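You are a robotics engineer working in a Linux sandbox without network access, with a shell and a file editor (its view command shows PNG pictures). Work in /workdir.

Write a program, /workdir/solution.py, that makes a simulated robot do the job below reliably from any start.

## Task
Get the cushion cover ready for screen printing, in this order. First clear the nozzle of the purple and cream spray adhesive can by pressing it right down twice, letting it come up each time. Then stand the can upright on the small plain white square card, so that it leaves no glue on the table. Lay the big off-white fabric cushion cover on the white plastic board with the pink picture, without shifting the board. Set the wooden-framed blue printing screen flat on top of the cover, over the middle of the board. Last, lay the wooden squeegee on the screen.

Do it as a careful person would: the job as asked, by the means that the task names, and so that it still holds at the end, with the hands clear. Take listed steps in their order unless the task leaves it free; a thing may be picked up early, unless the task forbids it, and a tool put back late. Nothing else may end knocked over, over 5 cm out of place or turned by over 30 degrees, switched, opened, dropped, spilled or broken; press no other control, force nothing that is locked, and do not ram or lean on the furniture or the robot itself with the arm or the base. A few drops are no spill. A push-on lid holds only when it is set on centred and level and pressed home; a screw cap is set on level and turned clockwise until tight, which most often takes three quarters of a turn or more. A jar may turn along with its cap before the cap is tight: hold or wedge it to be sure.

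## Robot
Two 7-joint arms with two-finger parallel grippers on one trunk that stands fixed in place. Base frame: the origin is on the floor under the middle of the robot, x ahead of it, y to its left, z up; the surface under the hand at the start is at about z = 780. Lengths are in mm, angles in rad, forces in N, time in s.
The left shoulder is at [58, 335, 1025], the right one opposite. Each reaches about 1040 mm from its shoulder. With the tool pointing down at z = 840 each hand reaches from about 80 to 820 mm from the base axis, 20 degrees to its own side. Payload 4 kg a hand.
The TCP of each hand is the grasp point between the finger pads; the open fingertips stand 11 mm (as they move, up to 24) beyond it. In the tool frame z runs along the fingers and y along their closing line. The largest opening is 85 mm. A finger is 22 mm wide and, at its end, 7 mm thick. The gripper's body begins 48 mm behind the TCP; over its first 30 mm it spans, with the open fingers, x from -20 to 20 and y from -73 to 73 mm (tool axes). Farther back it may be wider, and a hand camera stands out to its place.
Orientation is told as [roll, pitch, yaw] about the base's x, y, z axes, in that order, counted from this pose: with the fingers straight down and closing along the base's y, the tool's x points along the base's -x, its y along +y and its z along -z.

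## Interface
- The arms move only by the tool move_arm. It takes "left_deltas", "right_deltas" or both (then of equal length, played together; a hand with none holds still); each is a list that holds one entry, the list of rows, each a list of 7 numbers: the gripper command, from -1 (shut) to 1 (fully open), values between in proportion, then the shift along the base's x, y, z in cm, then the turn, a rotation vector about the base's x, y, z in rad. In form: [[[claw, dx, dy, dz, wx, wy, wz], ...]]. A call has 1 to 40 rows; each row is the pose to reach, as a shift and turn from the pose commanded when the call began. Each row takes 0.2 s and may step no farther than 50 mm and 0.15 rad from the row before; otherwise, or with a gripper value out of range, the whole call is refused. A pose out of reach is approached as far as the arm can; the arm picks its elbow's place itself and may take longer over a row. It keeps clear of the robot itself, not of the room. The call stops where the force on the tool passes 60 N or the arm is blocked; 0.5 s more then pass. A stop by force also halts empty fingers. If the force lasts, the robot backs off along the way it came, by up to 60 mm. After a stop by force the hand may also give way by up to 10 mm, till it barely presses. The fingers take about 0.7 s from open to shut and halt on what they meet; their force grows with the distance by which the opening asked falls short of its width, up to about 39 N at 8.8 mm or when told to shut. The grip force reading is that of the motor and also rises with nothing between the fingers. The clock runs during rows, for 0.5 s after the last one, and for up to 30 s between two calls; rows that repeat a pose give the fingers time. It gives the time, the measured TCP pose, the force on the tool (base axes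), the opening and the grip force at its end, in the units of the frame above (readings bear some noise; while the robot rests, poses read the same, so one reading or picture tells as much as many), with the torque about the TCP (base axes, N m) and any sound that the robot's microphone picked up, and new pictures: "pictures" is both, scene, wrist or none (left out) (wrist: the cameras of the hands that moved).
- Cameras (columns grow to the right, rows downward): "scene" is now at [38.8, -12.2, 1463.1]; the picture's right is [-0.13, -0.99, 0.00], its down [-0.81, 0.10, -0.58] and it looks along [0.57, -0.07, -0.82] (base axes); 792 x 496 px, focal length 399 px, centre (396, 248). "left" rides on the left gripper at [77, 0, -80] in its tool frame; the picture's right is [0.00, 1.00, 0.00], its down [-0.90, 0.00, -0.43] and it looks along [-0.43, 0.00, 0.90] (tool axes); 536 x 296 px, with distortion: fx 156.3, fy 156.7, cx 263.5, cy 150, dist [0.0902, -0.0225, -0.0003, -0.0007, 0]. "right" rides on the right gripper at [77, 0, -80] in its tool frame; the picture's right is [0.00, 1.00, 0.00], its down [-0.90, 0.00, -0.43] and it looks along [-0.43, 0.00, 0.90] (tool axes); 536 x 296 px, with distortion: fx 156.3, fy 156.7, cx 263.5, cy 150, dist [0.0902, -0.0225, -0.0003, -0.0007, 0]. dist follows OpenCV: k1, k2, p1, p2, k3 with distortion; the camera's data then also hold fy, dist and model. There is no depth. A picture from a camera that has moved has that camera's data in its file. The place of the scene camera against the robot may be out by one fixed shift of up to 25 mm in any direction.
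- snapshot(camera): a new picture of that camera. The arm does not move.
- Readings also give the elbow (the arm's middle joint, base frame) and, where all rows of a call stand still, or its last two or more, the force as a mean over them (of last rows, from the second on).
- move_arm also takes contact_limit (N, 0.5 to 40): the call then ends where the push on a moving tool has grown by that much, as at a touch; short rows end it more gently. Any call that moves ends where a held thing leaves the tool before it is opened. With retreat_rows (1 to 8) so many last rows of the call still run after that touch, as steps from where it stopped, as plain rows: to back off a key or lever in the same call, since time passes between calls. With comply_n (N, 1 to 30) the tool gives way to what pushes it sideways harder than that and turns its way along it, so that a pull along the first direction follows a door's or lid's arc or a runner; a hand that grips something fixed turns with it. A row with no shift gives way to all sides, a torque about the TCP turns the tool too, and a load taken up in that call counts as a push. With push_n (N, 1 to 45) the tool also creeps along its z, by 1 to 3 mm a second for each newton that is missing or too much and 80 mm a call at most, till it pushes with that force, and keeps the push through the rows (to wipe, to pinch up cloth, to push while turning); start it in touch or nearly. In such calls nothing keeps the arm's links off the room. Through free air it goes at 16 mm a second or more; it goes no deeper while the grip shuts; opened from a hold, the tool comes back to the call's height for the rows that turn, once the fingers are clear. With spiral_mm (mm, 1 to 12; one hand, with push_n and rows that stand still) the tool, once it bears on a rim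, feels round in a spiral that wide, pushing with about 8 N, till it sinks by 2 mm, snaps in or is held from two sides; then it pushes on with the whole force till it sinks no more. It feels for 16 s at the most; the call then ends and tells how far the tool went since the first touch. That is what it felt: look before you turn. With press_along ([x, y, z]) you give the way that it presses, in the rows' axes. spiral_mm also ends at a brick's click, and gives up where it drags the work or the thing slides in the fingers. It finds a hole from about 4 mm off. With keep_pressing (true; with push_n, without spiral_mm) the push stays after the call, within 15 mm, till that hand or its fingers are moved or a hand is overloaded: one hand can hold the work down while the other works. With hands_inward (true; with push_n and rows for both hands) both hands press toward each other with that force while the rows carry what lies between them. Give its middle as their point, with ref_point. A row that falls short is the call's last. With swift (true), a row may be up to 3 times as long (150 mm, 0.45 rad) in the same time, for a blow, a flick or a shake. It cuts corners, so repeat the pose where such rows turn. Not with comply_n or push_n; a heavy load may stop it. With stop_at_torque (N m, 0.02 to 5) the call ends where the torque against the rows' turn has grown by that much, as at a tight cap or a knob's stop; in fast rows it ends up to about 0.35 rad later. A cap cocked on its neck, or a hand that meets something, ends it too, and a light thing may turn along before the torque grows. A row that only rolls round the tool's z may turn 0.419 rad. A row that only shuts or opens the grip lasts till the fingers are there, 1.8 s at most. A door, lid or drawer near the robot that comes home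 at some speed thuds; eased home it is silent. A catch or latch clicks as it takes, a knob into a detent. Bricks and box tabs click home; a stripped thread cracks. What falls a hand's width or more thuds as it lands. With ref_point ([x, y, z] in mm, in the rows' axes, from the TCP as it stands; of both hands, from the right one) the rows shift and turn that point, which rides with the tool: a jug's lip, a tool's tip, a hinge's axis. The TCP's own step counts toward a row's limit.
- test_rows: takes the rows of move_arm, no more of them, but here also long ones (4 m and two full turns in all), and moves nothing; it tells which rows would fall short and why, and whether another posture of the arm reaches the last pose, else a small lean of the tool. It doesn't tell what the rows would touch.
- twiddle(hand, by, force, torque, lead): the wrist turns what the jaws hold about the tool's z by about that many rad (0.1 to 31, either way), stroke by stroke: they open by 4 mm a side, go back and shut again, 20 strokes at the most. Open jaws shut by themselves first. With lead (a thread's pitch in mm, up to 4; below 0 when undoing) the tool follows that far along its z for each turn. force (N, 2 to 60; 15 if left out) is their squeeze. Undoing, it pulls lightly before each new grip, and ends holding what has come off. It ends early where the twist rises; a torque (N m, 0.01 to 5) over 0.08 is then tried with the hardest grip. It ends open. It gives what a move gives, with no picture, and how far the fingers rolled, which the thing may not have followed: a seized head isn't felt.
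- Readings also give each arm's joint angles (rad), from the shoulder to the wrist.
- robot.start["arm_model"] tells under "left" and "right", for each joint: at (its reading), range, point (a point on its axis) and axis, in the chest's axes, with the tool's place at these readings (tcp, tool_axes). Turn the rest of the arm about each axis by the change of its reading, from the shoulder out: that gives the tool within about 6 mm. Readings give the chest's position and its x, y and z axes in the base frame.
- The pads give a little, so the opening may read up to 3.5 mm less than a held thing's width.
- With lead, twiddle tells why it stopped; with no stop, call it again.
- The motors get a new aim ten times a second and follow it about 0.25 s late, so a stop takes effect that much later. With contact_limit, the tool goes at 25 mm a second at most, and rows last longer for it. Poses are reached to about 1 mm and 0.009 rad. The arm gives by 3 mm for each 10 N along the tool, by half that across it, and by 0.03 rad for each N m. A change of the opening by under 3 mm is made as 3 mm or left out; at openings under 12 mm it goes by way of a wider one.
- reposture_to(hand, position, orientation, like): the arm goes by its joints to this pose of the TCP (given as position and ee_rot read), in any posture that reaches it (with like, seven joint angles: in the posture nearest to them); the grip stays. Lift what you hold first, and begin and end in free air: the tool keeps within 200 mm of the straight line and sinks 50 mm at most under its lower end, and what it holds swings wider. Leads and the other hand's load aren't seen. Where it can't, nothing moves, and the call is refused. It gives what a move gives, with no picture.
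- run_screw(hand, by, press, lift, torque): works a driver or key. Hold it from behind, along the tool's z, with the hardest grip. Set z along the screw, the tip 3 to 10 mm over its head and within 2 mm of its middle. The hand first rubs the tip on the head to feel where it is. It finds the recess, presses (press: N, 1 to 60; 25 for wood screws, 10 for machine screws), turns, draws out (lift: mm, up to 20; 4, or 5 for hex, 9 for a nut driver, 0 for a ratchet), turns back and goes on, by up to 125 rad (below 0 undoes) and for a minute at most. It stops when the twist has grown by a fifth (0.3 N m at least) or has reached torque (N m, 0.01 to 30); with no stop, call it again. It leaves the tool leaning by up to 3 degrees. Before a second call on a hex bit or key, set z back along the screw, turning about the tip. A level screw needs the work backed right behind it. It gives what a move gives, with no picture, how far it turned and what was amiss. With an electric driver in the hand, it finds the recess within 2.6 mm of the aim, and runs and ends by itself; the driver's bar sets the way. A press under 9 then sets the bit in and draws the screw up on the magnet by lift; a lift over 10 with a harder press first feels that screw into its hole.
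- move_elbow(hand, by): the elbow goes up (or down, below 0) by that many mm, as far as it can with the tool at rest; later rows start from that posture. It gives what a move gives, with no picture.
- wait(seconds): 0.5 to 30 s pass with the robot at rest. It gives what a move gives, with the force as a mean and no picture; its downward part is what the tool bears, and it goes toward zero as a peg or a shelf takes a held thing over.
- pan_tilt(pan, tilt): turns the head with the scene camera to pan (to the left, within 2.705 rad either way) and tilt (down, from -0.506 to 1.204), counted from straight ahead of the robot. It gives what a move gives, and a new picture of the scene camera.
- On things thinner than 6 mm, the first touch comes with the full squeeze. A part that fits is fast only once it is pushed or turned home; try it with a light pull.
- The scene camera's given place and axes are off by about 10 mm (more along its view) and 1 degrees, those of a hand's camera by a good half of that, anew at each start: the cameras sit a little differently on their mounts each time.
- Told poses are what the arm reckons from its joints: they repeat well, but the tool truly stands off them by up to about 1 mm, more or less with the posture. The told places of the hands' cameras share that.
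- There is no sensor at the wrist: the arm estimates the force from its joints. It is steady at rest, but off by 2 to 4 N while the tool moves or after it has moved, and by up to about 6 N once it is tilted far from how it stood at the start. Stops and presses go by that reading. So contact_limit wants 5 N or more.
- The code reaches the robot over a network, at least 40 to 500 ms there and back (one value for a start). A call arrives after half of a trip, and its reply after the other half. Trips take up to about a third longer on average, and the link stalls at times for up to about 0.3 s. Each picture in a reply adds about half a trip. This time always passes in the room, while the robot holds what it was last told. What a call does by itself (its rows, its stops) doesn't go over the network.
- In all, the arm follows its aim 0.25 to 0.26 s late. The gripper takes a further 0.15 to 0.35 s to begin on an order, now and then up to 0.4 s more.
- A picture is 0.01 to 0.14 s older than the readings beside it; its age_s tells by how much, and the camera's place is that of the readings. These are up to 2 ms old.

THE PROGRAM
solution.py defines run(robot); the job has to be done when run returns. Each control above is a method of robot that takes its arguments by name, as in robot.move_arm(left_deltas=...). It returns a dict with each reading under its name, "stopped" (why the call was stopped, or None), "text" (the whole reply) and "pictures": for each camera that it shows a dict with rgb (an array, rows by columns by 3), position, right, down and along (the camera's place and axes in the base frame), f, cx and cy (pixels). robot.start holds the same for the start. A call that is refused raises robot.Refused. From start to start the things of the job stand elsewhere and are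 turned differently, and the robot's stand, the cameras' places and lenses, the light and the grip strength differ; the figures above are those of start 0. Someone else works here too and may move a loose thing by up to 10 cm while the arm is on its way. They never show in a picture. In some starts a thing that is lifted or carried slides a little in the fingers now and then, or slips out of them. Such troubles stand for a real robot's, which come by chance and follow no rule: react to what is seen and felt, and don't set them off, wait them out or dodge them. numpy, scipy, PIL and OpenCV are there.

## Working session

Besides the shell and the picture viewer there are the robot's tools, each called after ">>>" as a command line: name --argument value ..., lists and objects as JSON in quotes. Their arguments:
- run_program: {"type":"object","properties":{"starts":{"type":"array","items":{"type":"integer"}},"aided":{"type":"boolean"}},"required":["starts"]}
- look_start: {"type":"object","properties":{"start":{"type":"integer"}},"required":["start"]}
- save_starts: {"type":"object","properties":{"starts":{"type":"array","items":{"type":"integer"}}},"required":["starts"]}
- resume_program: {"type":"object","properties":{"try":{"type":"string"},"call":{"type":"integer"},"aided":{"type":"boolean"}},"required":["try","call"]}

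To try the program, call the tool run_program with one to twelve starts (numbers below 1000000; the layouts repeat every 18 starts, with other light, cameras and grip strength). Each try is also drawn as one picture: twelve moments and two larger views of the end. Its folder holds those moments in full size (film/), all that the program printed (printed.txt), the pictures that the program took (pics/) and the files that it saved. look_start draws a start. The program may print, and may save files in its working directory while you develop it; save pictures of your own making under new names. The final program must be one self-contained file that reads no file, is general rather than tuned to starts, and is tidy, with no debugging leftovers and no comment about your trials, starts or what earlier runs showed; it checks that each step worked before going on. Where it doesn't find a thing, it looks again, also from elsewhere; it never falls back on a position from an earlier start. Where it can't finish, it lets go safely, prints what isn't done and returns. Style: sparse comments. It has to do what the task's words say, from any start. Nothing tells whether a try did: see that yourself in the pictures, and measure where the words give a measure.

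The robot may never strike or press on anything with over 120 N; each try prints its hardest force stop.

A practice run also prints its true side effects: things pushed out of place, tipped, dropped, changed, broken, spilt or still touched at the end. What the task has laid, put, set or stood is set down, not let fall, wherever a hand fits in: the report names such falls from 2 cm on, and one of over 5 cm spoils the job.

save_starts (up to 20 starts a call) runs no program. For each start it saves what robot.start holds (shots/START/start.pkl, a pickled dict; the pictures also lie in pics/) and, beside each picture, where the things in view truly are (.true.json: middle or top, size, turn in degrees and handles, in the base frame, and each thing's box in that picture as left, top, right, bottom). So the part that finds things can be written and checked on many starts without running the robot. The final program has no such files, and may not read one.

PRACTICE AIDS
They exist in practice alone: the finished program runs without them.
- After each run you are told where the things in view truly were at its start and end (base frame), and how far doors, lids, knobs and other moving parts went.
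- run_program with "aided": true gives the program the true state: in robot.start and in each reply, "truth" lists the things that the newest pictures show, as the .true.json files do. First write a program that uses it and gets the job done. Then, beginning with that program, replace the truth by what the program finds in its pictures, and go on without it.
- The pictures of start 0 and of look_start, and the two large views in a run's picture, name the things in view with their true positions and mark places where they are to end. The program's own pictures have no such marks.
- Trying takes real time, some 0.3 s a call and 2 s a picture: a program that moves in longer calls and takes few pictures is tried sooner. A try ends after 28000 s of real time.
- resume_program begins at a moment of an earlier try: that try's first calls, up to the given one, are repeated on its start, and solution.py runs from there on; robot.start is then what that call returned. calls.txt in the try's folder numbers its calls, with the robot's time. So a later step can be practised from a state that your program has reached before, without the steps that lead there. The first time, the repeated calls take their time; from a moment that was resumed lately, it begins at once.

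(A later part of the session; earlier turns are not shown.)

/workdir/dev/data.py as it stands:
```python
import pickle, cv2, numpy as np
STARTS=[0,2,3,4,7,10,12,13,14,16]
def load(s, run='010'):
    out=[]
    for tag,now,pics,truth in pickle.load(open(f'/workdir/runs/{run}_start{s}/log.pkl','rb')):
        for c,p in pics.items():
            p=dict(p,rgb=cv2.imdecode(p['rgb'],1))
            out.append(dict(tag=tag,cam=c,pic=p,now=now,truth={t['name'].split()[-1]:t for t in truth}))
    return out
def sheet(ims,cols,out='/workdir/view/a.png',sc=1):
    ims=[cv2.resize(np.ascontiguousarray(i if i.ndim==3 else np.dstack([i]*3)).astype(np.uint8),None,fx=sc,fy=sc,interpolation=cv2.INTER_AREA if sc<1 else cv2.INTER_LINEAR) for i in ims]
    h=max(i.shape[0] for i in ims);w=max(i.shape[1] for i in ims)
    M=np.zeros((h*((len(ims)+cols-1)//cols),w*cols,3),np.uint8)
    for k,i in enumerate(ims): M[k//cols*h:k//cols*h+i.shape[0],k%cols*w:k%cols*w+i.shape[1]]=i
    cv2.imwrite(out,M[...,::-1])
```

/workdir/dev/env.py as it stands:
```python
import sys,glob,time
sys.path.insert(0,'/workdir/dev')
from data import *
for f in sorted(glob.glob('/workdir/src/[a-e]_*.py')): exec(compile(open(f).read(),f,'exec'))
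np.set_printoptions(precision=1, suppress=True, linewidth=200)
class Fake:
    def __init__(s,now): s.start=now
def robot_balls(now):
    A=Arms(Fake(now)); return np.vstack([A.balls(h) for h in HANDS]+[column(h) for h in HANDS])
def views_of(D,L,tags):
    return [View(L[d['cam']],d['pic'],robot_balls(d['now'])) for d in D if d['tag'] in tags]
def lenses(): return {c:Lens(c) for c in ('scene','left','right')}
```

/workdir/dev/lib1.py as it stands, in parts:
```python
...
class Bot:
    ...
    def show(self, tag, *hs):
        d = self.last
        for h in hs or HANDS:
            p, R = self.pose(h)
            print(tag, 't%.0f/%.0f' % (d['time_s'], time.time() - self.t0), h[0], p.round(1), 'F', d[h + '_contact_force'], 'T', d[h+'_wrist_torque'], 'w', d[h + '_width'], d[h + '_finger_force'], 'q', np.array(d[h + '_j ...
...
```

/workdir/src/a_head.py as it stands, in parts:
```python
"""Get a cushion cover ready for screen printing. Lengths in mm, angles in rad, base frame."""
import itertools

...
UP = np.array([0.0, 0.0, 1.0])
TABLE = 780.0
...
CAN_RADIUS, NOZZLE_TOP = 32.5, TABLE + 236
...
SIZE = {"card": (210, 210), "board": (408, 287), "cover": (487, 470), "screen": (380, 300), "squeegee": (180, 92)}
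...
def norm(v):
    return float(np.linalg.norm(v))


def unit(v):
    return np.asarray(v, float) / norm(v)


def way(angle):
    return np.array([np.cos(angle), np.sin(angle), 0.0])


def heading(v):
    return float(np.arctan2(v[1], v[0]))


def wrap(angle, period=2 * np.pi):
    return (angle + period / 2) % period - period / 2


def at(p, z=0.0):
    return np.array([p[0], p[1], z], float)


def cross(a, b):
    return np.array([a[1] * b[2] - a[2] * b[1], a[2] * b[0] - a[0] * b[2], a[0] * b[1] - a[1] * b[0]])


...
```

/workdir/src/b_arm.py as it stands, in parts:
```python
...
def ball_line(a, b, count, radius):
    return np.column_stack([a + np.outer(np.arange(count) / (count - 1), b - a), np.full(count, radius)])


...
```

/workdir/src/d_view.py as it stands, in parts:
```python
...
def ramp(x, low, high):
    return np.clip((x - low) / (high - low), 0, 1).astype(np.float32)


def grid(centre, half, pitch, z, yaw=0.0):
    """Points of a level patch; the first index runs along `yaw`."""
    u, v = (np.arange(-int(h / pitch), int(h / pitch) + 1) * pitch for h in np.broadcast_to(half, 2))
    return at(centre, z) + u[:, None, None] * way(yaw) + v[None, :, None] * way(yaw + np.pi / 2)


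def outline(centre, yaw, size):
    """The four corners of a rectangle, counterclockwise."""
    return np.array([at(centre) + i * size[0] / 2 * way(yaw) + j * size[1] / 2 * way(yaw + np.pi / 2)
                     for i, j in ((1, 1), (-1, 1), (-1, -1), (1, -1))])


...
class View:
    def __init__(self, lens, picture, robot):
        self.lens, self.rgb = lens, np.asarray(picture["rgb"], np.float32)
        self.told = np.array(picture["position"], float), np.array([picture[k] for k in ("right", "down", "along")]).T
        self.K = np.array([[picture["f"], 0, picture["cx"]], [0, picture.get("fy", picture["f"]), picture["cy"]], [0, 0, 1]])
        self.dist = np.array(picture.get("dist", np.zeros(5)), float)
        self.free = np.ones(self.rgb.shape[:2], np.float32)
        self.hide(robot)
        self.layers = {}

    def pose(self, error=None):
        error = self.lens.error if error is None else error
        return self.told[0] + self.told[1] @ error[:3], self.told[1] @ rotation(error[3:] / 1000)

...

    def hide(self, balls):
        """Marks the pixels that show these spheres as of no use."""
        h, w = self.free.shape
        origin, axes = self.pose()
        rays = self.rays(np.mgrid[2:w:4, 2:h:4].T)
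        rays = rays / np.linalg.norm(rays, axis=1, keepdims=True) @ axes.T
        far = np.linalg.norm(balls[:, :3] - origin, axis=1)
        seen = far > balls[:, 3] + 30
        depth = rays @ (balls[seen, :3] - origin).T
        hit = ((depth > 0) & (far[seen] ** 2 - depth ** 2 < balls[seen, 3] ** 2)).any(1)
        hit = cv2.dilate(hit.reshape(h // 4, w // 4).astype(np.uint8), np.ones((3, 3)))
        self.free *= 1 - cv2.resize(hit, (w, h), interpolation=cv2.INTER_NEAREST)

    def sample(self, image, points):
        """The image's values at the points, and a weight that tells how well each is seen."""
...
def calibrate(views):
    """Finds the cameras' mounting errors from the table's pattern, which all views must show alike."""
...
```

View /workdir/view/a.png

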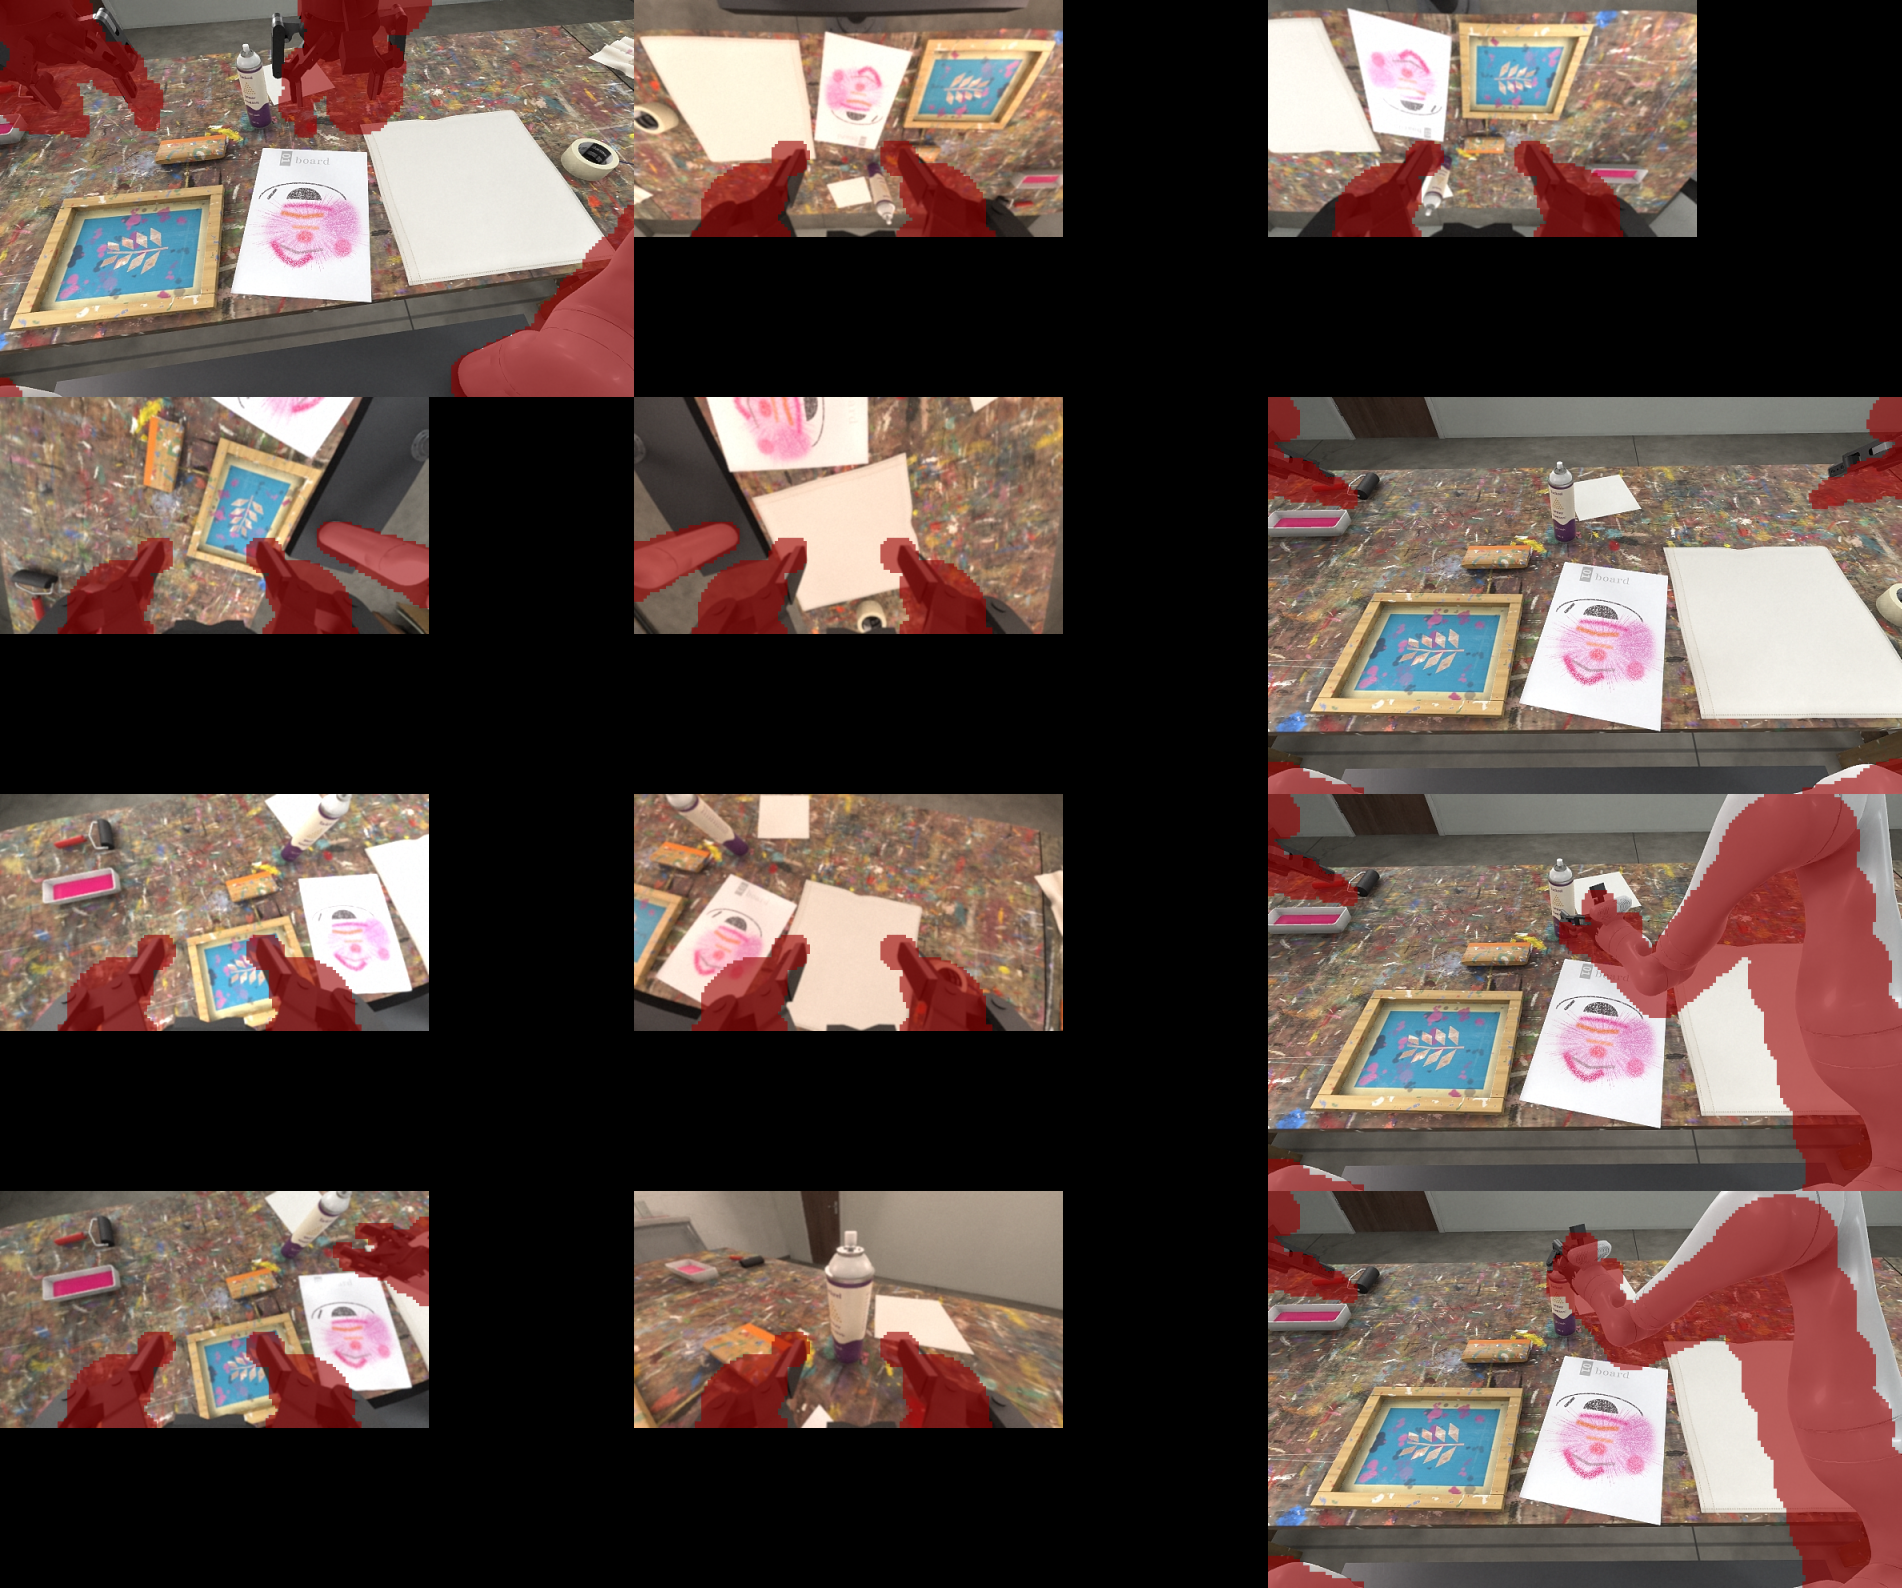

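```bash
cd /workdir && python - <<'E'
s=open('src/d_view.py').read()
s=s.replace('''        self.free = np.ones(self.rgb.shape[:2], np.float32)
        self.hide(robot)
        self.layers = {}
''','''        self.robot, self.layers = robot, {}
        self.unmask()
''')
s=s.replace('''    def hide(self, balls):
''','''    def unmask(self):
        """Frees all pixels but those that show the robot."""
        self.free = np.ones(self.rgb.shape[:2], np.float32)
        if self.lens.name != "scene":
            self.free[-22:] = 0
        self.hide(self.robot + [0, 0, 0, 12 if self.lens.name == "scene" else 3])

    def hide(self, balls):
''')
open('src/d_view.py','w').write(s)
E
cat > dev/v2.py <<'E'
exec(open('/workdir/dev/env.py').read())
import pickle
E={}
for s in STARTS:
    D=load(s); 
    res=[]
    for tags in (('start','mid','rest'),('start','rest'),('mid','rest','standoff','placed','hover_squeegee','hover_screen')):
        L=lenses()
        V=views_of([d for d in D if not(d['tag']=='start' and d['cam']=='scene')],L,tags)
        t=time.time(); n=calibrate(V); t=time.time()-t
        print(s,n,round(t,1),*[l.error for l in L.values()])
        res.append({k:l.error for k,l in L.items()})
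    E[s]=res
pickle.dump(E,open('/workdir/dev/cal.pkl','wb'))
E
python dev/v2.py
```

```text
0 1071 7.5 [10.2 23.4 28.2 -8.  -8.3  9.3] [  2.1   0.9  -2.  -16.   -2.5  -0.2] [ -6.5  -3.5  -1.8 -12.3   7.2   6.4]
0 683 5.2 [ 9.5 23.1 28.2 -8.4 -7.7  9.5] [  2.7   0.9  -1.9 -16.   -3.1   0.1] [ -6.4  -3.1  -1.7 -11.9   7.1   6.7]
0 4648 30.9 [ 8.3 23.6 28.7 -7.3 -7.   8.7] [  0.9   1.7  -1.3 -14.4  -1.4  -0. ] [ -7.7  -4.2  -2.8 -12.3   8.6   6.5]
2 1213 5.5 [ -4.2  16.7  20.   -0.7 -17.6   0.5] [ 0.3  1.  -6.9  0.9  1.5 -2.3] [-2.   5.3 -9.4 -0.  -3.3 -0.4]
2 822 3.7 [ -4.5  16.3  19.8  -1.1 -17.3   0.9] [ 0.7  1.1 -7.   1.2  1.2 -2. ] [-1.9  5.4 -9.5 -0.2 -3.3 -0.1]
2 6324 25.6 [ -3.9  17.7  20.8   0.9 -18.1  -0.2] [ 0.1  0.4 -7.1  1.   1.4 -2.8] [-2.3  5.5 -9.4  1.8 -2.5 -1.2]
3 1191 4.5 [ 0.6  9.6 23.8  9.   3.7 -4.5] [-1.4 -1.6  4.2 -8.6 -9.6  2.3] [ -5.2  -1.1   3.9  -1.1  -1.5 -13.9]
3 827 2.9 [ 0.1  9.6 24.8  9.   3.9 -4.5] [-1.3 -1.2  5.1 -8.2 -9.2  2. ] [ -5.7  -0.1   4.5   0.3  -1.3 -13.7]
3 5363 23.4 [ 1.9  9.6 21.6  9.1  2.8 -4.7] [-2.5 -1.4  2.8 -8.9 -9.5  1.9] [ -4.    0.    2.6  -0.1  -1.5 -13.5]
4 1202 8.4 [-7.1  2.1  0.4  8.  -8.9 -6. ] [ 5.1 -0.7 -4.1 -6.5 10.  -0.4] [ 2.1  1.3  7.3  0.3 -3.7 10.5]
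4 821 5.9 [-7.   1.5  0.4  7.4 -8.9 -5.8] [ 5.4 -0.1 -4.2 -5.7  9.7 -0.4] [ 2.1  1.5  7.3  0.4 -3.7 10.8]
4 5679 28.8 [-6.8  1.   0.   7.5 -9.  -7.2] [ 3.9 -0.6 -3.5 -5.5 11.2 -1.2] [ 3.5  0.8  7.   1.5 -4.   8.9]
7 1012 7.8 [ 10.6  11.   21.7 -18.2  18.6 -11.4] [ 7.2 -2.8 13.3 -0.4  6.5  4.5] [ 3.6  1.  -5.8 -6.5  0.1  3.8]
7 682 4.7 [ 10.6  10.8  22.  -18.4  18.6 -11.2] [ 7.4 -2.7 13.5 -0.3  6.4  4.8] [ 3.3  1.2 -5.5 -6.3  0.3  4.1]
7 4840 24.9 [ 11.9  12.   20.8 -17.   17.8 -11. ] [ 6.7 -2.9 12.4  0.   6.2  5.3] [ 4.4  2.6 -5.7 -3.9  0.5  4.1]
10 1201 9.9 [ 18.1   6.   28.5   4.3  22.2 -11.5] [ 4.5  2.1 14.8 -1.7  3.3  8.3] [  3.3  -7.7  -4.   -1.3 -11.2  -9.5]
10 817 3.6 [ 17.9   6.   28.8   4.4  22.4 -11.7] [ 5.   2.7 15.  -1.1  2.9  7.8] [  3.2  -7.8  -3.9  -1.4 -11.2  -9.7]
10 6298 23.8 [ 18.4   7.4  29.3   5.9  22.7 -10.5] [ 4.1  0.9 14.7 -1.5  3.5 10.4] [  3.1  -6.3  -3.4   0.2 -10.4  -8. ]
12 988 5.6 [ -2.   15.8  21.4   3.4 -16.5 -18.2] [ 6.4 -0.1 -5.7 -6.8  0.7  4. ] [-8.7 -2.4  0.7 -6.5 -7.2 -1.3]
12 708 3.5 [ -2.2  15.5  21.2   3.1 -16.2 -17.8] [ 6.9  0.1 -5.6 -6.5  0.4  4.3] [-8.5 -2.4  0.6 -6.6 -7.3 -1.1]
12 5164 23.2 [ -1.4  16.   21.9   3.8 -17.9 -17.7] [ 6.3  0.1 -6.  -6.4 -0.6  4.7] [-9.7 -4.1  0.7 -8.1 -8.6 -0.1]
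13 954 4.6 [ -2.4  22.1   8.8  11.4   8.3 -17.7] [ 5.1 -2.3 -3.9 -2.3  8.8 -0.6] [-7.   1.1  1.  -3.7 -1.8  5.2]
13 647 3.3 [ -3.5  21.4   8.5  10.7   9.4 -16.7] [ 6.  -2.6 -4.  -2.6  8.2  0.5] [-6.6  1.6  0.7 -3.6 -2.1  6.2]
13 5735 30.8 [ -4.   23.4  10.5  13.2   9.2 -18.8] [ 4.1 -3.2 -2.8 -3.  10.  -1.3] [-8.5  2.6  1.5  1.   0.1  4.2]
14 1303 9.5 [-2.9  7.8  6.6 -5.5 -7.9 -4.7] [ 4.  -2.7  4.3  0.6  6.8 -5.9] [ 4.  -2.  -2.5 -8.5  1.2 -4.4]
14 879 5.4 [-3.1  7.3  6.6 -6.1 -7.8 -4.7] [ 4.3 -2.   4.3  1.4  6.5 -6. ] [ 4.2 -1.5 -2.5 -7.9  1.2 -4.5]
14 6657 28.0 [-1.5  6.1  7.4 -7.2 -9.2 -4.9] [ 3.9 -3.3  5.1  0.5  7.2 -5.9] [ 4.5 -2.3 -1.2 -8.4 -0.1 -5. ]
16 1162 8.3 [ 4.2 13.4 -2.3  0.9 -0.5 -1. ] [-6.3  4.   3.7 -2.7  7.5  2.1] [ -2.3  -3.6  -0.4  -5.2   0.8 -14.5]
16 810 6.0 [ 3.2 13.8 -2.4  1.2  0.4 -0.7] [-5.8  3.8  3.8 -2.9  6.9  2.4] [ -1.5  -3.8  -0.2  -5.5   0.3 -14.5]
16 482 3.3 [ 2.5 13.5 -1.7  1.1  0.9 -2. ] [-7.2  2.9  5.  -5.2  9.6  1.1] [ -3.5  -4.1  -0.9  -4.9   2.8 -14.6]
```

```bash
cd /workdir && cat >> dev/env.py <<'E'
import pickle
def setup(s):
    D=load(s); L=lenses(); E=pickle.load(open('/workdir/dev/cal.pkl','rb'))[s][0]
    for k in L: L[k].error=E[k]
    return D,L
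def true_of(D,tag):
    T={}
    for d in D:
        if d['tag']==tag: T.update(d['truth'])
    return T
E
cat > dev/v3.py <<'E'
exec(open('/workdir/dev/env.py').read())
for s in STARTS:
    D,L=setup(s); T=true_of(D,'rest')
    for c in ('scene','left','right'):
        o=[]
        for d in D:
            if d['cam']==c and d['tag'] in('start','mid','rest','standoff','hover_screen'):
                v=View(L[c],d['pic'],robot_balls(d['now']))
                a,w=v.sample(v.rgb,grid(T['cover']['centre'],220,10,781))
                b,wb=v.sample(v.rgb,grid((700,0),(400,800),10,781))
                m=(wb>0)&(b.min(-1)<150)
                f=lambda x:'%d,%d,%d'%tuple(x)
                o.append(f"{d['tag'][:3]} {f(np.median(a[w>0],0)) if (w>0).sum()>10 else '-'} t {f(np.median(b[m],0))}")
        print(s,c[0],' | '.join(o))
E
python dev/v3.py
```

```text
0 s sta 234,231,224 t 133,117,101 | res 235,233,226 t 131,115,100 | sta 235,233,226 t 131,115,100 | hov 231,229,222 t 131,115,99
0 l sta 254,250,242 t 150,131,111 | mid - t 147,129,109 | res 254,254,254 t 157,135,115 | sta 241,237,228 t 132,114,97 | hov 205,198,187 t 110,128,132
0 r sta 254,245,223 t 158,126,99 | mid 254,228,207 t 148,115,92 | res 246,219,199 t 145,112,89 | sta - t 145,112,89 | hov 250,223,202 t 150,116,91
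2 s sta 226,225,223 t 128,114,102 | res 225,224,222 t 128,115,103 | sta 221,221,219 t 128,114,102 | hov 224,223,221 t 126,113,101
2 l sta 233,236,242 t 133,122,111 | mid - t 124,116,104 | res 227,230,235 t 127,116,107 | sta 235,239,244 t 138,124,115 | hov 252,253,253 t 121,145,136
2 r sta 244,246,246 t 136,125,112 | mid 234,236,236 t 130,116,104 | res 231,233,233 t 129,114,102 | sta 238,240,240 t 136,120,107 | hov 230,232,232 t 131,115,103
3 s sta 198,188,166 t 107,91,72 | res 198,188,166 t 106,90,70 | sta 198,188,166 t 105,91,71 | hov 196,186,165 t 106,89,70
3 l sta 189,182,160 t 109,94,73 | mid - t 114,99,76 | res 218,210,185 t 114,97,76 | sta - t 97,83,64 | hov - t 115,131,113
3 r sta 195,193,175 t 109,98,78 | mid 171,170,154 t 96,84,67 | res 224,222,202 t 124,108,87 | sta - t 113,100,81 | hov 203,202,183 t 113,98,78
4 s sta 222,230,227 t 123,113,100 | res 222,230,227 t 124,114,100 | sta 221,229,226 t 122,113,99 | hov 217,226,223 t 123,114,100
4 l sta 231,236,232 t 130,119,102 | mid - t 134,122,105 | res 220,225,221 t 119,108,94 | sta 232,238,233 t 126,114,99 | hov - t 107,131,133
4 r sta 224,230,224 t 125,113,96 | mid 229,236,230 t 130,118,102 | res 220,227,221 t 122,110,95 | sta - t 124,112,97 | hov 207,214,209 t 116,105,90
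7 s sta 254,254,254 t 160,142,125 | res 254,254,254 t 160,141,124 | sta 254,254,254 t 163,146,128 | hov 254,254,254 t 159,141,124
7 l sta 219,222,217 t 128,117,100 | mid - t 128,117,100 | res 221,223,218 t 120,108,93 | sta 231,234,228 t 125,113,97 | hov 226,228,224 t 110,138,119
7 r sta 224,223,215 t 128,114,96 | mid 234,233,224 t 130,112,97 | res 240,238,230 t 132,114,97 | sta - t 126,110,93 | hov 223,222,214 t 123,106,90
10 s sta 241,237,228 t 140,121,103 | res 240,235,226 t 137,119,101 | sta 238,234,225 t 135,118,101 | hov 238,234,225 t 137,119,101
10 l sta 226,223,213 t 130,114,94 | mid - t 120,107,89 | res 238,234,224 t 135,118,99 | sta - t 137,118,100 | hov 192,187,176 t 110,128,125
10 r sta 240,241,235 t 135,122,103 | mid 238,239,233 t 135,118,102 | res 247,248,241 t 139,121,103 | sta 208,210,204 t 116,102,87 | hov 242,244,236 t 138,121,103
12 s sta 239,230,212 t 143,124,99 | res 238,229,212 t 143,123,100 | sta 238,229,211 t 142,125,101 | hov 237,228,211 t 142,122,98
12 l sta 241,234,222 t 150,132,109 | mid - t 140,124,102 | res 237,229,216 t 138,119,98 | sta 242,233,219 t 141,122,101 | hov 205,196,182 t 116,126,118
12 r sta 254,254,240 t 160,142,114 | mid 244,238,219 t 146,125,100 | res 254,252,232 t 151,129,103 | sta 252,246,221 t 158,136,111 | hov 250,244,224 t 148,127,100
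13 s sta 235,206,184 t 137,106,84 | res 231,203,181 t 134,104,82 | sta 228,200,179 t 133,102,81 | hov 229,201,179 t 133,102,81
13 l sta 238,226,215 t 139,119,100 | mid - t 136,119,98 | res 224,213,203 t 134,113,94 | sta 235,224,212 t 144,119,102 | hov 208,197,186 t 124,134,114
13 r sta 218,215,209 t 126,112,96 | mid 231,228,221 t 133,113,99 | res 218,215,209 t 126,107,92 | sta 206,203,197 t 120,102,88 | hov 217,214,207 t 126,107,92
14 s sta 212,207,193 t 123,106,88 | res 209,205,191 t 123,107,89 | sta 209,204,190 t 122,103,85 | hov 208,204,190 t 123,106,88
14 l sta 250,246,233 t 142,124,104 | mid - t 142,127,106 | res 234,230,217 t 133,115,96 | sta - t 137,118,100 | hov - t 117,138,126
14 r sta 237,226,205 t 139,114,92 | mid 254,244,222 t 156,129,104 | res 232,222,201 t 129,106,85 | sta 237,226,205 t 132,109,87 | hov 242,231,209 t 136,112,90
16 s sta 181,178,169 t 99,85,71 | res 184,181,172 t 100,86,72
16 l sta 224,217,205 t 125,103,84 | mid 205,196,184 t 110,91,75 | res 203,194,180 t 111,92,75
16 r sta 223,209,194 t 129,105,84 | mid - t 127,105,83 | res 241,225,207 t 134,109,86
```

```bash
cd /workdir && cat > dev/v4.py <<'E'
exec(open('/workdir/dev/env.py').read())
ims=[];ims2=[]
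for s in (0,3,7,13):
    D,L=setup(s)
    for tag,name,half,z in (('hover_screen','screen',(170,210),783),('hover_screen','screen',(170,210),802),('hover_squeegee','squeegee',(110,80),800)):
        T=true_of(D,tag)[name]
        for d in D:
            if d['tag']==tag and d['cam']=='left' or d['tag']=='rest2' and d['cam']=='scene' and name=='squeegee':
                v=View(L[d['cam']],d['pic'],robot_balls(d['now']))
                p=1 if name=='screen' else .5
                a,w=v.sample(v.rgb,grid(T['centre'],half,p,z,np.radians(T['yaw'])))
                a=a.copy(); h,w_=a.shape[:2]
                for k in range(-20,21):
                    i=int(h//2+k*10/p); j=int(w_//2+k*10/p); n=6 if k%5 else 14
                    if 0<=i<h: a[i,w_//2-n:w_//2+n]=(255,0,0)
                    if 0<=j<w_: a[h//2-n:h//2+n,j]=(255,0,0)
                ims.append(a)
sheet(ims,4,sc=1.0)
E
python dev/v4.py
```

```text
(no output)
```

View /workdir/view/a.png

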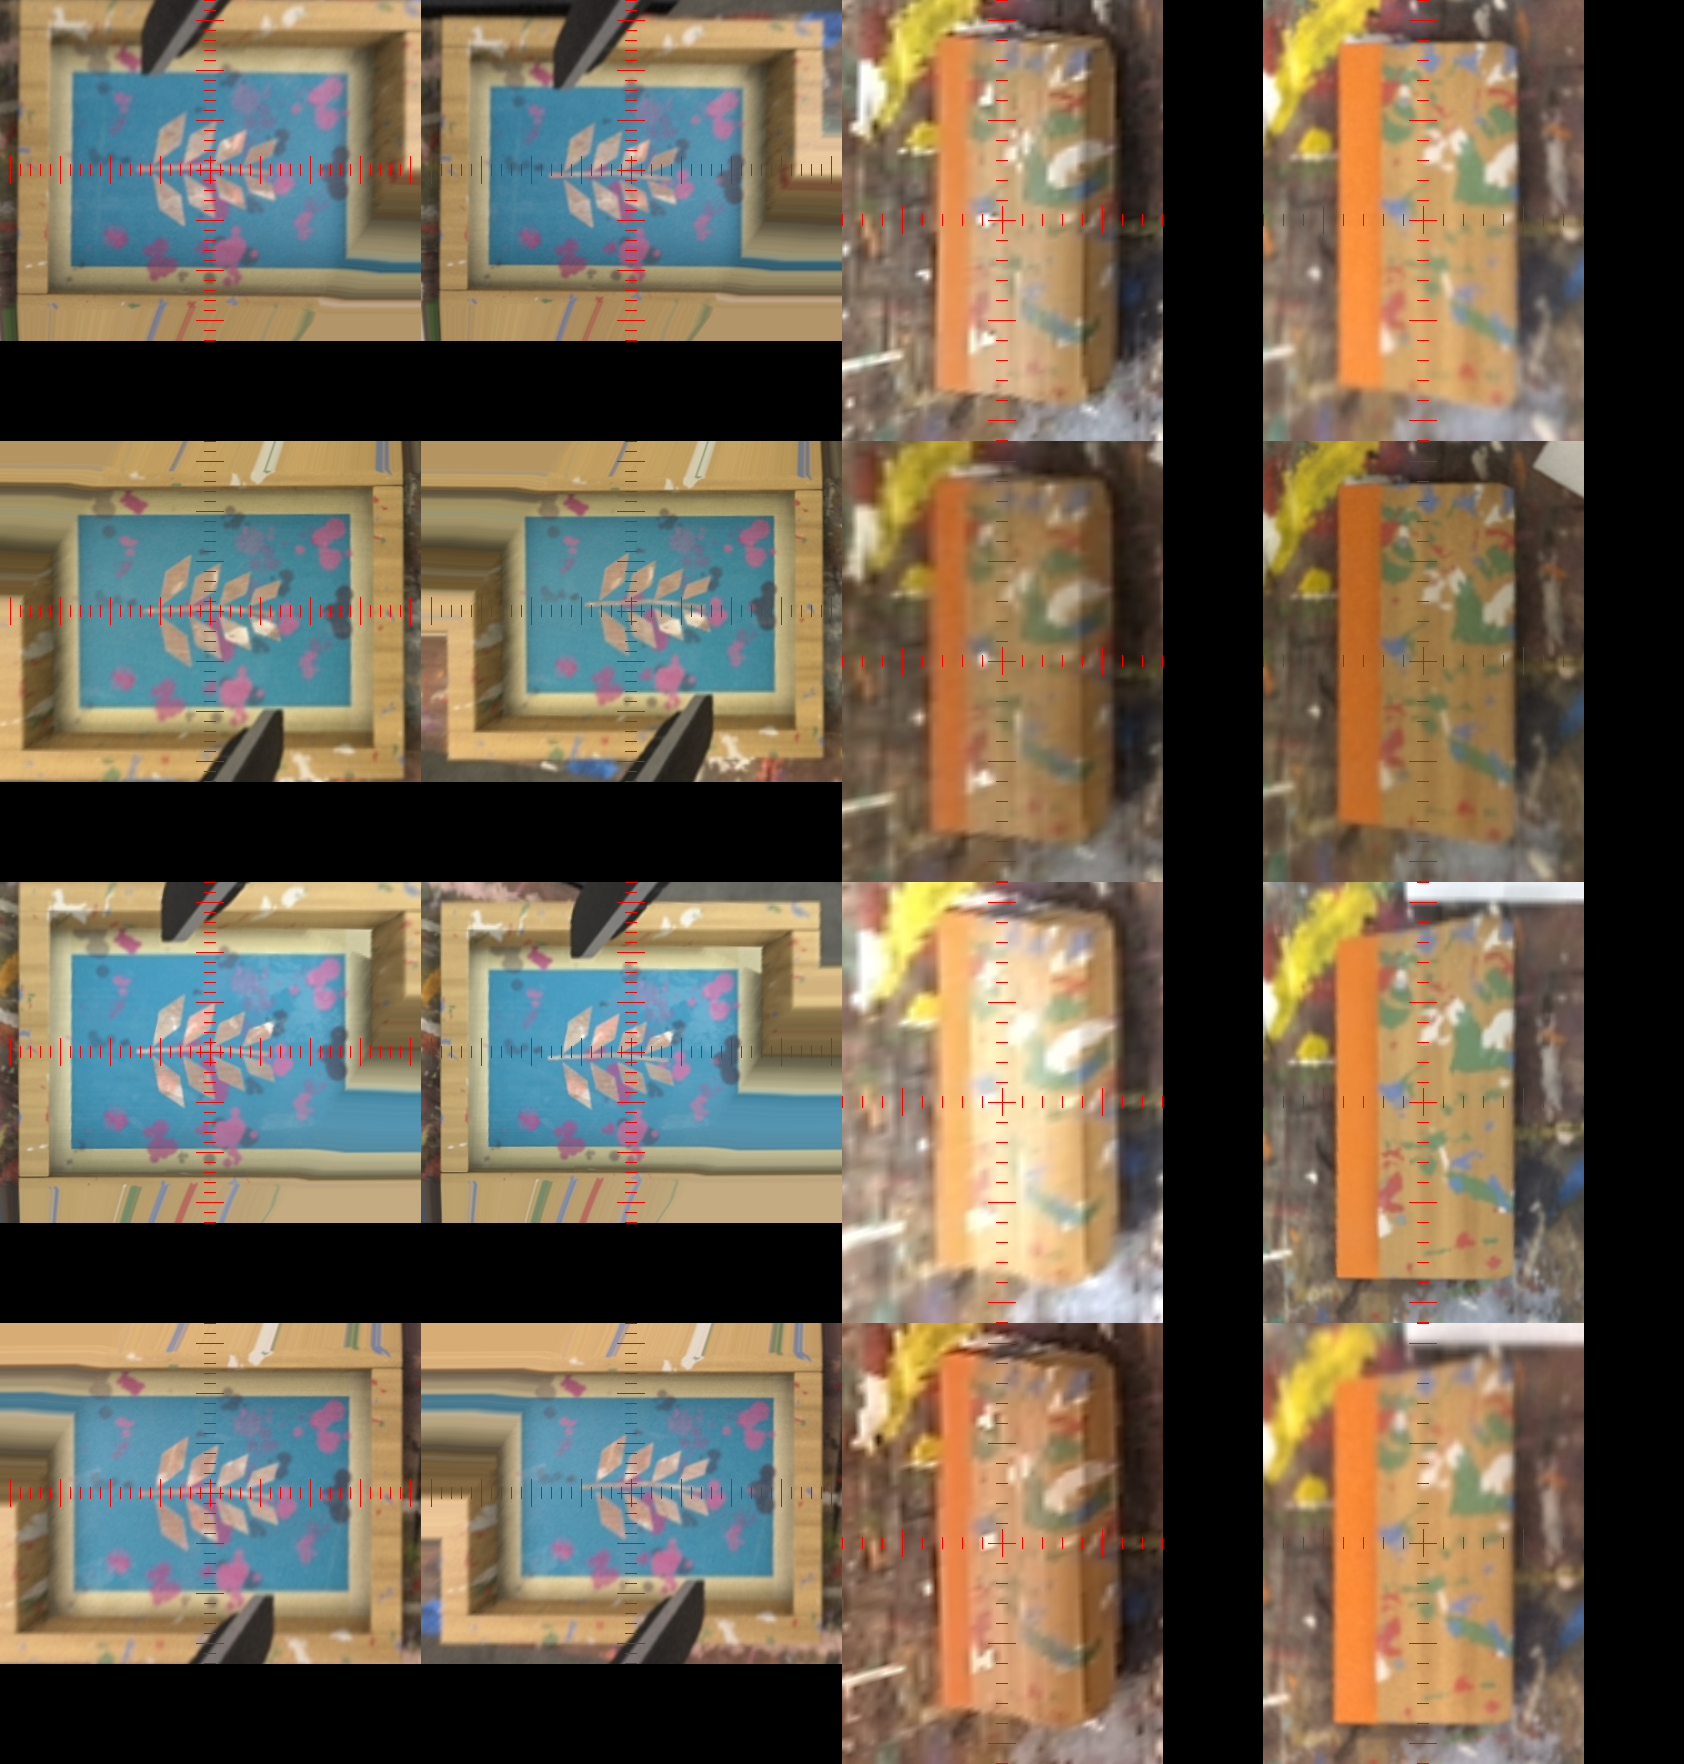

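```bash
cd /workdir && cat > src/e_find.py <<'E'

# ---------------------------------------------------------------- finding things

Thing = namedtuple("Thing", "centre yaw")
Patch = namedtuple("Patch", "colour size height inside around side", defaults=(0.0,))

COLOURS = {
    "white": lambda r, g, b, low, high: ramp(low, 0.55, 0.75) * ramp(high - low, 0.24, 0.14),
    "pink": lambda r, g, b, low, high: ramp(r - g, 0.05, 0.15) * ramp(b - g, 0.0, 0.06) * ramp(r, 0.6, 0.75),
    "paper": lambda r, g, b, low, high: ramp(r, 0.6, 0.78) * ramp(b, 0.55, 0.72),
    "blue": lambda r, g, b, low, high: ramp(b - r, 0.0, 0.35),
    "wood": lambda r, g, b, low, high: ramp(r - b, 0.15, 0.3) * ramp(g - b, 0.08, 0.17),
    "orange": lambda r, g, b, low, high: ramp(r - g, 0.14, 0.4) * ramp(g - b, 0.08, 0.17),
    "purple": lambda r, g, b, low, high: ramp((np.minimum(r, b) - g) / (high + 0.05), 0.05, 0.25) * ramp(high, 0.75, 0.6),
    "cream": lambda r, g, b, low, high: ramp(low, 0.45, 0.65) * ramp(high - low, 0.35, 0.25),
}

# Each flat thing: the least match that counts, and patches of colour. The first patch gives the edges.
LOOKS = {
    "board": (0.5, [Patch("paper", SIZE["board"], 2, 1, -0.6), Patch("pink", (200, 180), 2, 0.6, 0)]),
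    "cover": (0.45, [Patch("white", SIZE["cover"], 2, 1, -0.5)]),
    "card": (0.5, [Patch("white", SIZE["card"], 1, 1, -1)]),
    "screen": (0.35, [Patch("blue", (275, 193), 2, 1, -0.5), Patch("wood", (340, 260), 12, 0, 0.3)]),
    "squeegee": (0.3, [Patch("orange", (180, 22), 8, 1, -0.6, -33), Patch("wood", (180, 64), 20, 1, -0.2, 10)]),
}


def balance(views):
    """Takes the brightest broad area on the table as each camera's white."""
    for lens in {view.lens for view in views}:
        colours = []
        for view in views:
            if view.lens is lens:
                image, weight = view.sample(view.rgb, grid((650, 0), (450, 750), 10, TABLE))
                colours.append(image[weight > 0])
        colours = np.vstack(colours)
        lens.white = np.median(colours[colours.min(1) >= np.percentile(colours.min(1), 85)], axis=0)


def layer(view, colour):
    if colour not in view.layers:
        image = view.rgb / view.lens.white
        view.layers[colour] = COLOURS[colour](*np.moveaxis(image, 2, 0), image.min(2), image.max(2))
    return view.layers[colour]


def evidence(views, colour, points):
    """From -1 (not this colour) over 0 (unseen) to 1, for each point."""
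    seen = [view.sample(layer(view, colour), points) for view in views]
    return sum((2 * value - 1) * weight for value, weight in seen) / (sum(weight for _, weight in seen) + 1e-6)


def inside(points, thing, size, margin=0.0):
    d = points - thing.centre
    return ((np.abs(d @ way(thing.yaw)) < size[0] / 2 + margin)
            & (np.abs(d @ way(thing.yaw + np.pi / 2)) < size[1] / 2 + margin))


def search(views, name, centre, half, taken=(), lift=0.0):
    """The best match of a flat thing's colours, and its score. `taken` lists rectangles that it is not in."""
    patches, pitch = LOOKS[name][1], max(4.0, max(SIZE[name]) / 55)
    reach = norm(SIZE[name]) / 2 + 30
    plane, window = grid(centre, np.add(half, reach), pitch, 0), grid((0, 0), reach, pitch, 0)
    maps = [evidence(views, patch.colour, plane + (TABLE + lift + patch.height) * UP) for patch in patches]
    for thing, size in taken:
        maps[0][inside(plane, thing, size)] = -0.5
    period = {"squeegee": 2 * np.pi, "card": np.pi / 2}.get(name, np.pi)
    best = (-1.0, None)
    for yaw in np.arange(0, period, np.pi / 36):
        total = 0
        for patch, image in zip(patches, maps):
            spot = Thing(patch.side * way(yaw + np.pi / 2), yaw)
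            core = inside(window, spot, patch.size, -3)
            rim = inside(window, spot, patch.size, 22) & ~inside(window, spot, patch.size, 3)
            kernel = (patch.inside * core / core.sum() + patch.around * rim / rim.sum()).astype(np.float32)
            total = total + cv2.matchTemplate(image, kernel, cv2.TM_CCORR)
        i, j = np.unravel_index(total.argmax(), total.shape)
        score = total[i, j] / sum(abs(patch.inside) + abs(patch.around) for patch in patches)
        if score > best[0]:
            best = (float(score), Thing(plane[i + len(window) // 2, j + len(window) // 2], yaw))
    return best


def edge_points(views, colour, a, b, z, reach):
    """Where the colour ends, near the line from a to b with the colour on its left: points and weights."""
    along = unit(b - a)
    out, count = cross(along, UP), max(2, int(norm(b - a) / 22))
    offsets = np.arange(-reach - 4, reach + 5.0)
    stations = at(a, z) + np.outer((np.arange(count * 5) + 0.5) / (count * 5), b - a)
    points, weights = np.zeros((0, 3)), np.zeros(0)
    for view in views:
        value, weight = (x.reshape(count, 5, -1) for x in view.sample(layer(view, colour), stations[:, None] + offsets[:, None] * out))
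        profile = ndimage.gaussian_filter1d(value.mean(1), 1.0)
        fall = profile[:, :-8] - profile[:, 8:]
        near = np.clip(fall - 0.7 * fall.max(1, keepdims=True), 0, None) * (np.abs(np.arange(fall.shape[1]) - fall.argmax(1)[:, None]) < 6)
        offset = near @ offsets[4:-4] / (near.sum(1) + 1e-9)
        weight = weight.min((1, 2)) * fall.max(1) ** 2
        good = (fall.max(1) > 0.3) & (weight > 0)
        points = np.vstack([points, (at(stations[2::5] .mean(0) * 0) + stations[2::5] - z * UP + offset[:, None] * out)[good]])
        weights = np.concatenate([weights, weight[good]])
    return points, weights


def sharpen(views, name, thing, lift=0.0):
    """Fits a flat thing's rectangle to the edges that the pictures show."""
    patch = LOOKS[name][1][0]
    for reach in (16, 7):
        corners = outline(thing.centre + patch.side * way(thing.yaw + np.pi / 2), thing.yaw, patch.size)
        rows = []
        for a, b in zip(corners, np.roll(corners, -1, 0)):
            out = cross(unit(b - a), UP)
            for p, weight in zip(*edge_points(views, patch.colour, a, b, TABLE + lift + patch.height, reach)):
                rows.append([out[0], out[1], cross(p - thing.centre, out)[2] / 100, (p - a) @ out, weight])
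        if len(rows) < 6:
            break
        rows = np.array(rows)
        x = np.zeros(3)
        for scale in (reach, reach / 2, 2.5, 2.5):
            weight = rows[:, 4] / rows[:, 4].mean() / (1 + ((rows[:, :3] @ x - rows[:, 3]) / scale) ** 2)
            x = np.linalg.solve(rows[:, :3].T * weight @ rows[:, :3] + 0.02 * np.eye(3), rows[:, :3].T * weight @ rows[:, 3])
        thing = Thing(thing.centre + at(x), thing.yaw + x[2] / 100)
    return thing


def can_balls(centre):
    return ball_line(at(centre, TABLE + 20), at(centre, NOZZLE_TOP - 28), 8, CAN_RADIUS + 5)


def search_can(views, centre, half):
    """The place of the standing can by its purple foot and cream body, and the score."""
    plane = grid(centre, half, 5.0, TABLE)
    foot = np.maximum(*(evidence(views, "purple", plane + z * UP) for z in (15, 30)))
    label = sum(evidence(views, "cream", plane + z * UP) for z in (110, 135, 160, 200)) / 4
    total = cv2.GaussianBlur(foot + label, (0, 0), 2.5) / 2
    i, j = np.unravel_index(total.argmax(), total.shape)
    return float(total[i, j]), Thing(at(plane[i, j]), 0.0)


def sharpen_can(views, thing):
    """Fits the can's axis to its outline in the pictures."""
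    centre = thing.centre
    for reach in (22, 8):
        offsets, heights = np.arange(-reach - 6, reach + 6.1, 0.5), np.arange(12, 180, 3.0)
        shifts = grid((0, 0), reach, 0.5, 0)
        total = np.zeros(shifts.shape[:2])
        for view in views:
            sight = at(centre - view.pose()[0])
            for side in (-1, 1):
                out = way(heading(sight) + side * np.arccos(-CAN_RADIUS / norm(sight)))
                points = at(centre, TABLE) + heights[:, None, None] * UP + (CAN_RADIUS + offsets[:, None]) * out
                colour, weight = view.sample(view.rgb / view.lens.white, points)
                colour = ndimage.uniform_filter1d(colour, 5, axis=0)
                step = np.minimum(np.linalg.norm(colour[:, 8:] - colour[:, :-8], axis=2), 0.45)
                profile = (step * np.sqrt(weight.min(1, keepdims=True))).sum(0)
                total += np.interp(shifts @ out, offsets[4:-4], profile)
        total -= 0.002 * total.max() * np.linalg.norm(shifts, axis=2)
        centre = centre + shifts[np.unravel_index(total.argmax(), total.shape)]
    return Thing(centre, 0.0)
E
sed -i 's/(at(stations\[2::5\] .mean(0) \* 0) + stations/(stations/' src/e_find.py
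sed -i 's/^import itertools$/import itertools\nfrom collections import namedtuple/' src/a_head.py
cat > dev/v5.py <<'E'
exec(open('/workdir/dev/env.py').read())
def err(name,th,T):
    t=T[name]; e=(th.centre-at(t['centre']))[:2]
    if name=='can': return f'{e}'
    y=np.radians(t.get('yaw',0))+(np.pi/2 if name in('board','screen') else 0)
    per={'squeegee':2*np.pi,'card':np.pi/2,'cover':np.pi/2}.get(name,np.pi)
    return f'{e}{np.degrees(wrap(th.yaw-y,per)):.1f}'
if __name__=='__main__':
  for s in STARTS:
    D,L=setup(s); T=true_of(D,'rest')
    balance(views_of(D,L,('start','mid','rest')))
    V=views_of(D,L,('rest',))
    t=time.time()
    sc,th=search_can(V,(680,0),(520,900)); c=sharpen_can(V,th)
    o=[f'can {sc:.2f} {err("can",th,T)} {err("can",c,T)}']
    for v in V: v.hide(can_balls(c.centre))
    taken=[]
    for n in LOOKS:
        sc,th=search(V,n,(650,0),(420,750),taken if n in('cover','card') else ()); th=sharpen(V,n,th)
        taken.append((th,SIZE[n]))
        o.append(f'{n[:3]} {sc:.2f} {err(n,th,T)}')
    print(s,round(time.time()-t,1),' | '.join(o))
E
python dev/v5.py
```

```text
0 2.8 can 0.77 [-9.  0.] [-1.   0.5] | boa 0.67 [-0.6  0.7]-0.3 | cov 0.90 [-0.2 -3.2]0.0 | car 0.94 [-0.3  1.6]0.4 | scr 0.67 [-1.6 -0. ]-0.5 | squ 0.55 [2.5 1.6]0.2
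2 2.1 can 0.81 [-3.  1.] [-1.5  0. ] | boa 0.70 [-1.3 -0.5]0.4 | cov 0.90 [-1.3 -4.6]-0.2 | car 0.94 [-0.5  0.2]0.3 | scr 0.68 [-2.1 -1. ]0.3 | squ 0.51 [ 1.3 -0.7]0.4
3 2.5 can 0.60 [0. 5.] [0.5 0. ] | boa 0.71 [1.6 0.9]0.1 | cov 0.91 [ 2.  -2.4]0.0 | car 0.94 [0.4 1.4]-0.0 | scr 0.70 [ 0.4 -2.5]0.3 | squ 0.62 [3.2 0.3]0.2
4 2.2 can 0.68 [-7. -3.] [-0.5  0. ] | boa 0.69 [-0.5 -0.2]-0.4 | cov 0.95 [-1.  -3.5]-0.1 | car 0.95 [-0.6 -0. ]-0.5 | scr 0.54 [-0.3 -0.3]-0.1 | squ 0.55 [ 2.2 -0. ]0.2
7 3.6 can 0.78 [-13.  -1.] [-2.   0.5] | boa 0.60 [-1.   0.2]0.1 | cov 0.96 [ 0.3 -3. ]-0.1 | car 0.92 [-0.5  1.6]-0.4 | scr 0.68 [-1.7 -1.3]0.0 | squ 0.46 [ 1.3 -0.4]0.6
10 3.9 can 0.86 [-10.   0.] [-1.   0.5] | boa 0.71 [-0.1 -0.7]0.1 | cov 0.89 [ 0.6 -4.2]-0.1 | car 0.93 [-0.2  1. ]-0.7 | scr 0.73 [-1.5 -1.1]0.1 | squ 0.59 [ 1.8 -0.1]0.3
12 4.3 can 0.79 [-7.  2.] [-0.5 -0.5] | boa 0.67 [-0.7 -1.1]-0.0 | cov 0.96 [-0.4 -5.1]-0.2 | car 0.93 [-0.6 -0.1]0.3 | scr 0.72 [-1.7 -2. ]-0.2 | squ 0.51 [ 2.4 -1.7]0.4
13 4.4 can 0.78 [-8. -1.] [-1.5  0. ] | boa 0.67 [-1.7 -0.1]-0.0 | cov 0.96 [-1.9 -3.7]-0.2 | car 0.94 [-1.1  0.1]0.3 | scr 0.65 [-1.9 -0.2]-0.1 | squ 0.50 [ 2.2 -0.2]0.4
14 3.6 can 0.70 [-8.  1.] [0.5 1.5] | boa 0.67 [-1.2  0.3]0.6 | cov 0.93 [-0.1 -4.1]-0.1 | car 0.95 [1.4 1.4]0.3 | scr 0.73 [-2.2  0.2]-0.1 | squ 0.51 [1.8 1. ]0.7
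16 4.6 can 0.69 [-6. -3.] [0.  0.5] | boa 0.53 [-1.1  1. ]-0.6 | cov 0.91 [-0.   4.7]-0.3 | car 0.97 [-0.1  0.9]-0.5 | scr 0.68 [-0.9  1.2]-0.2 | squ 0.65 [-1.6  0.7]-0.3
```

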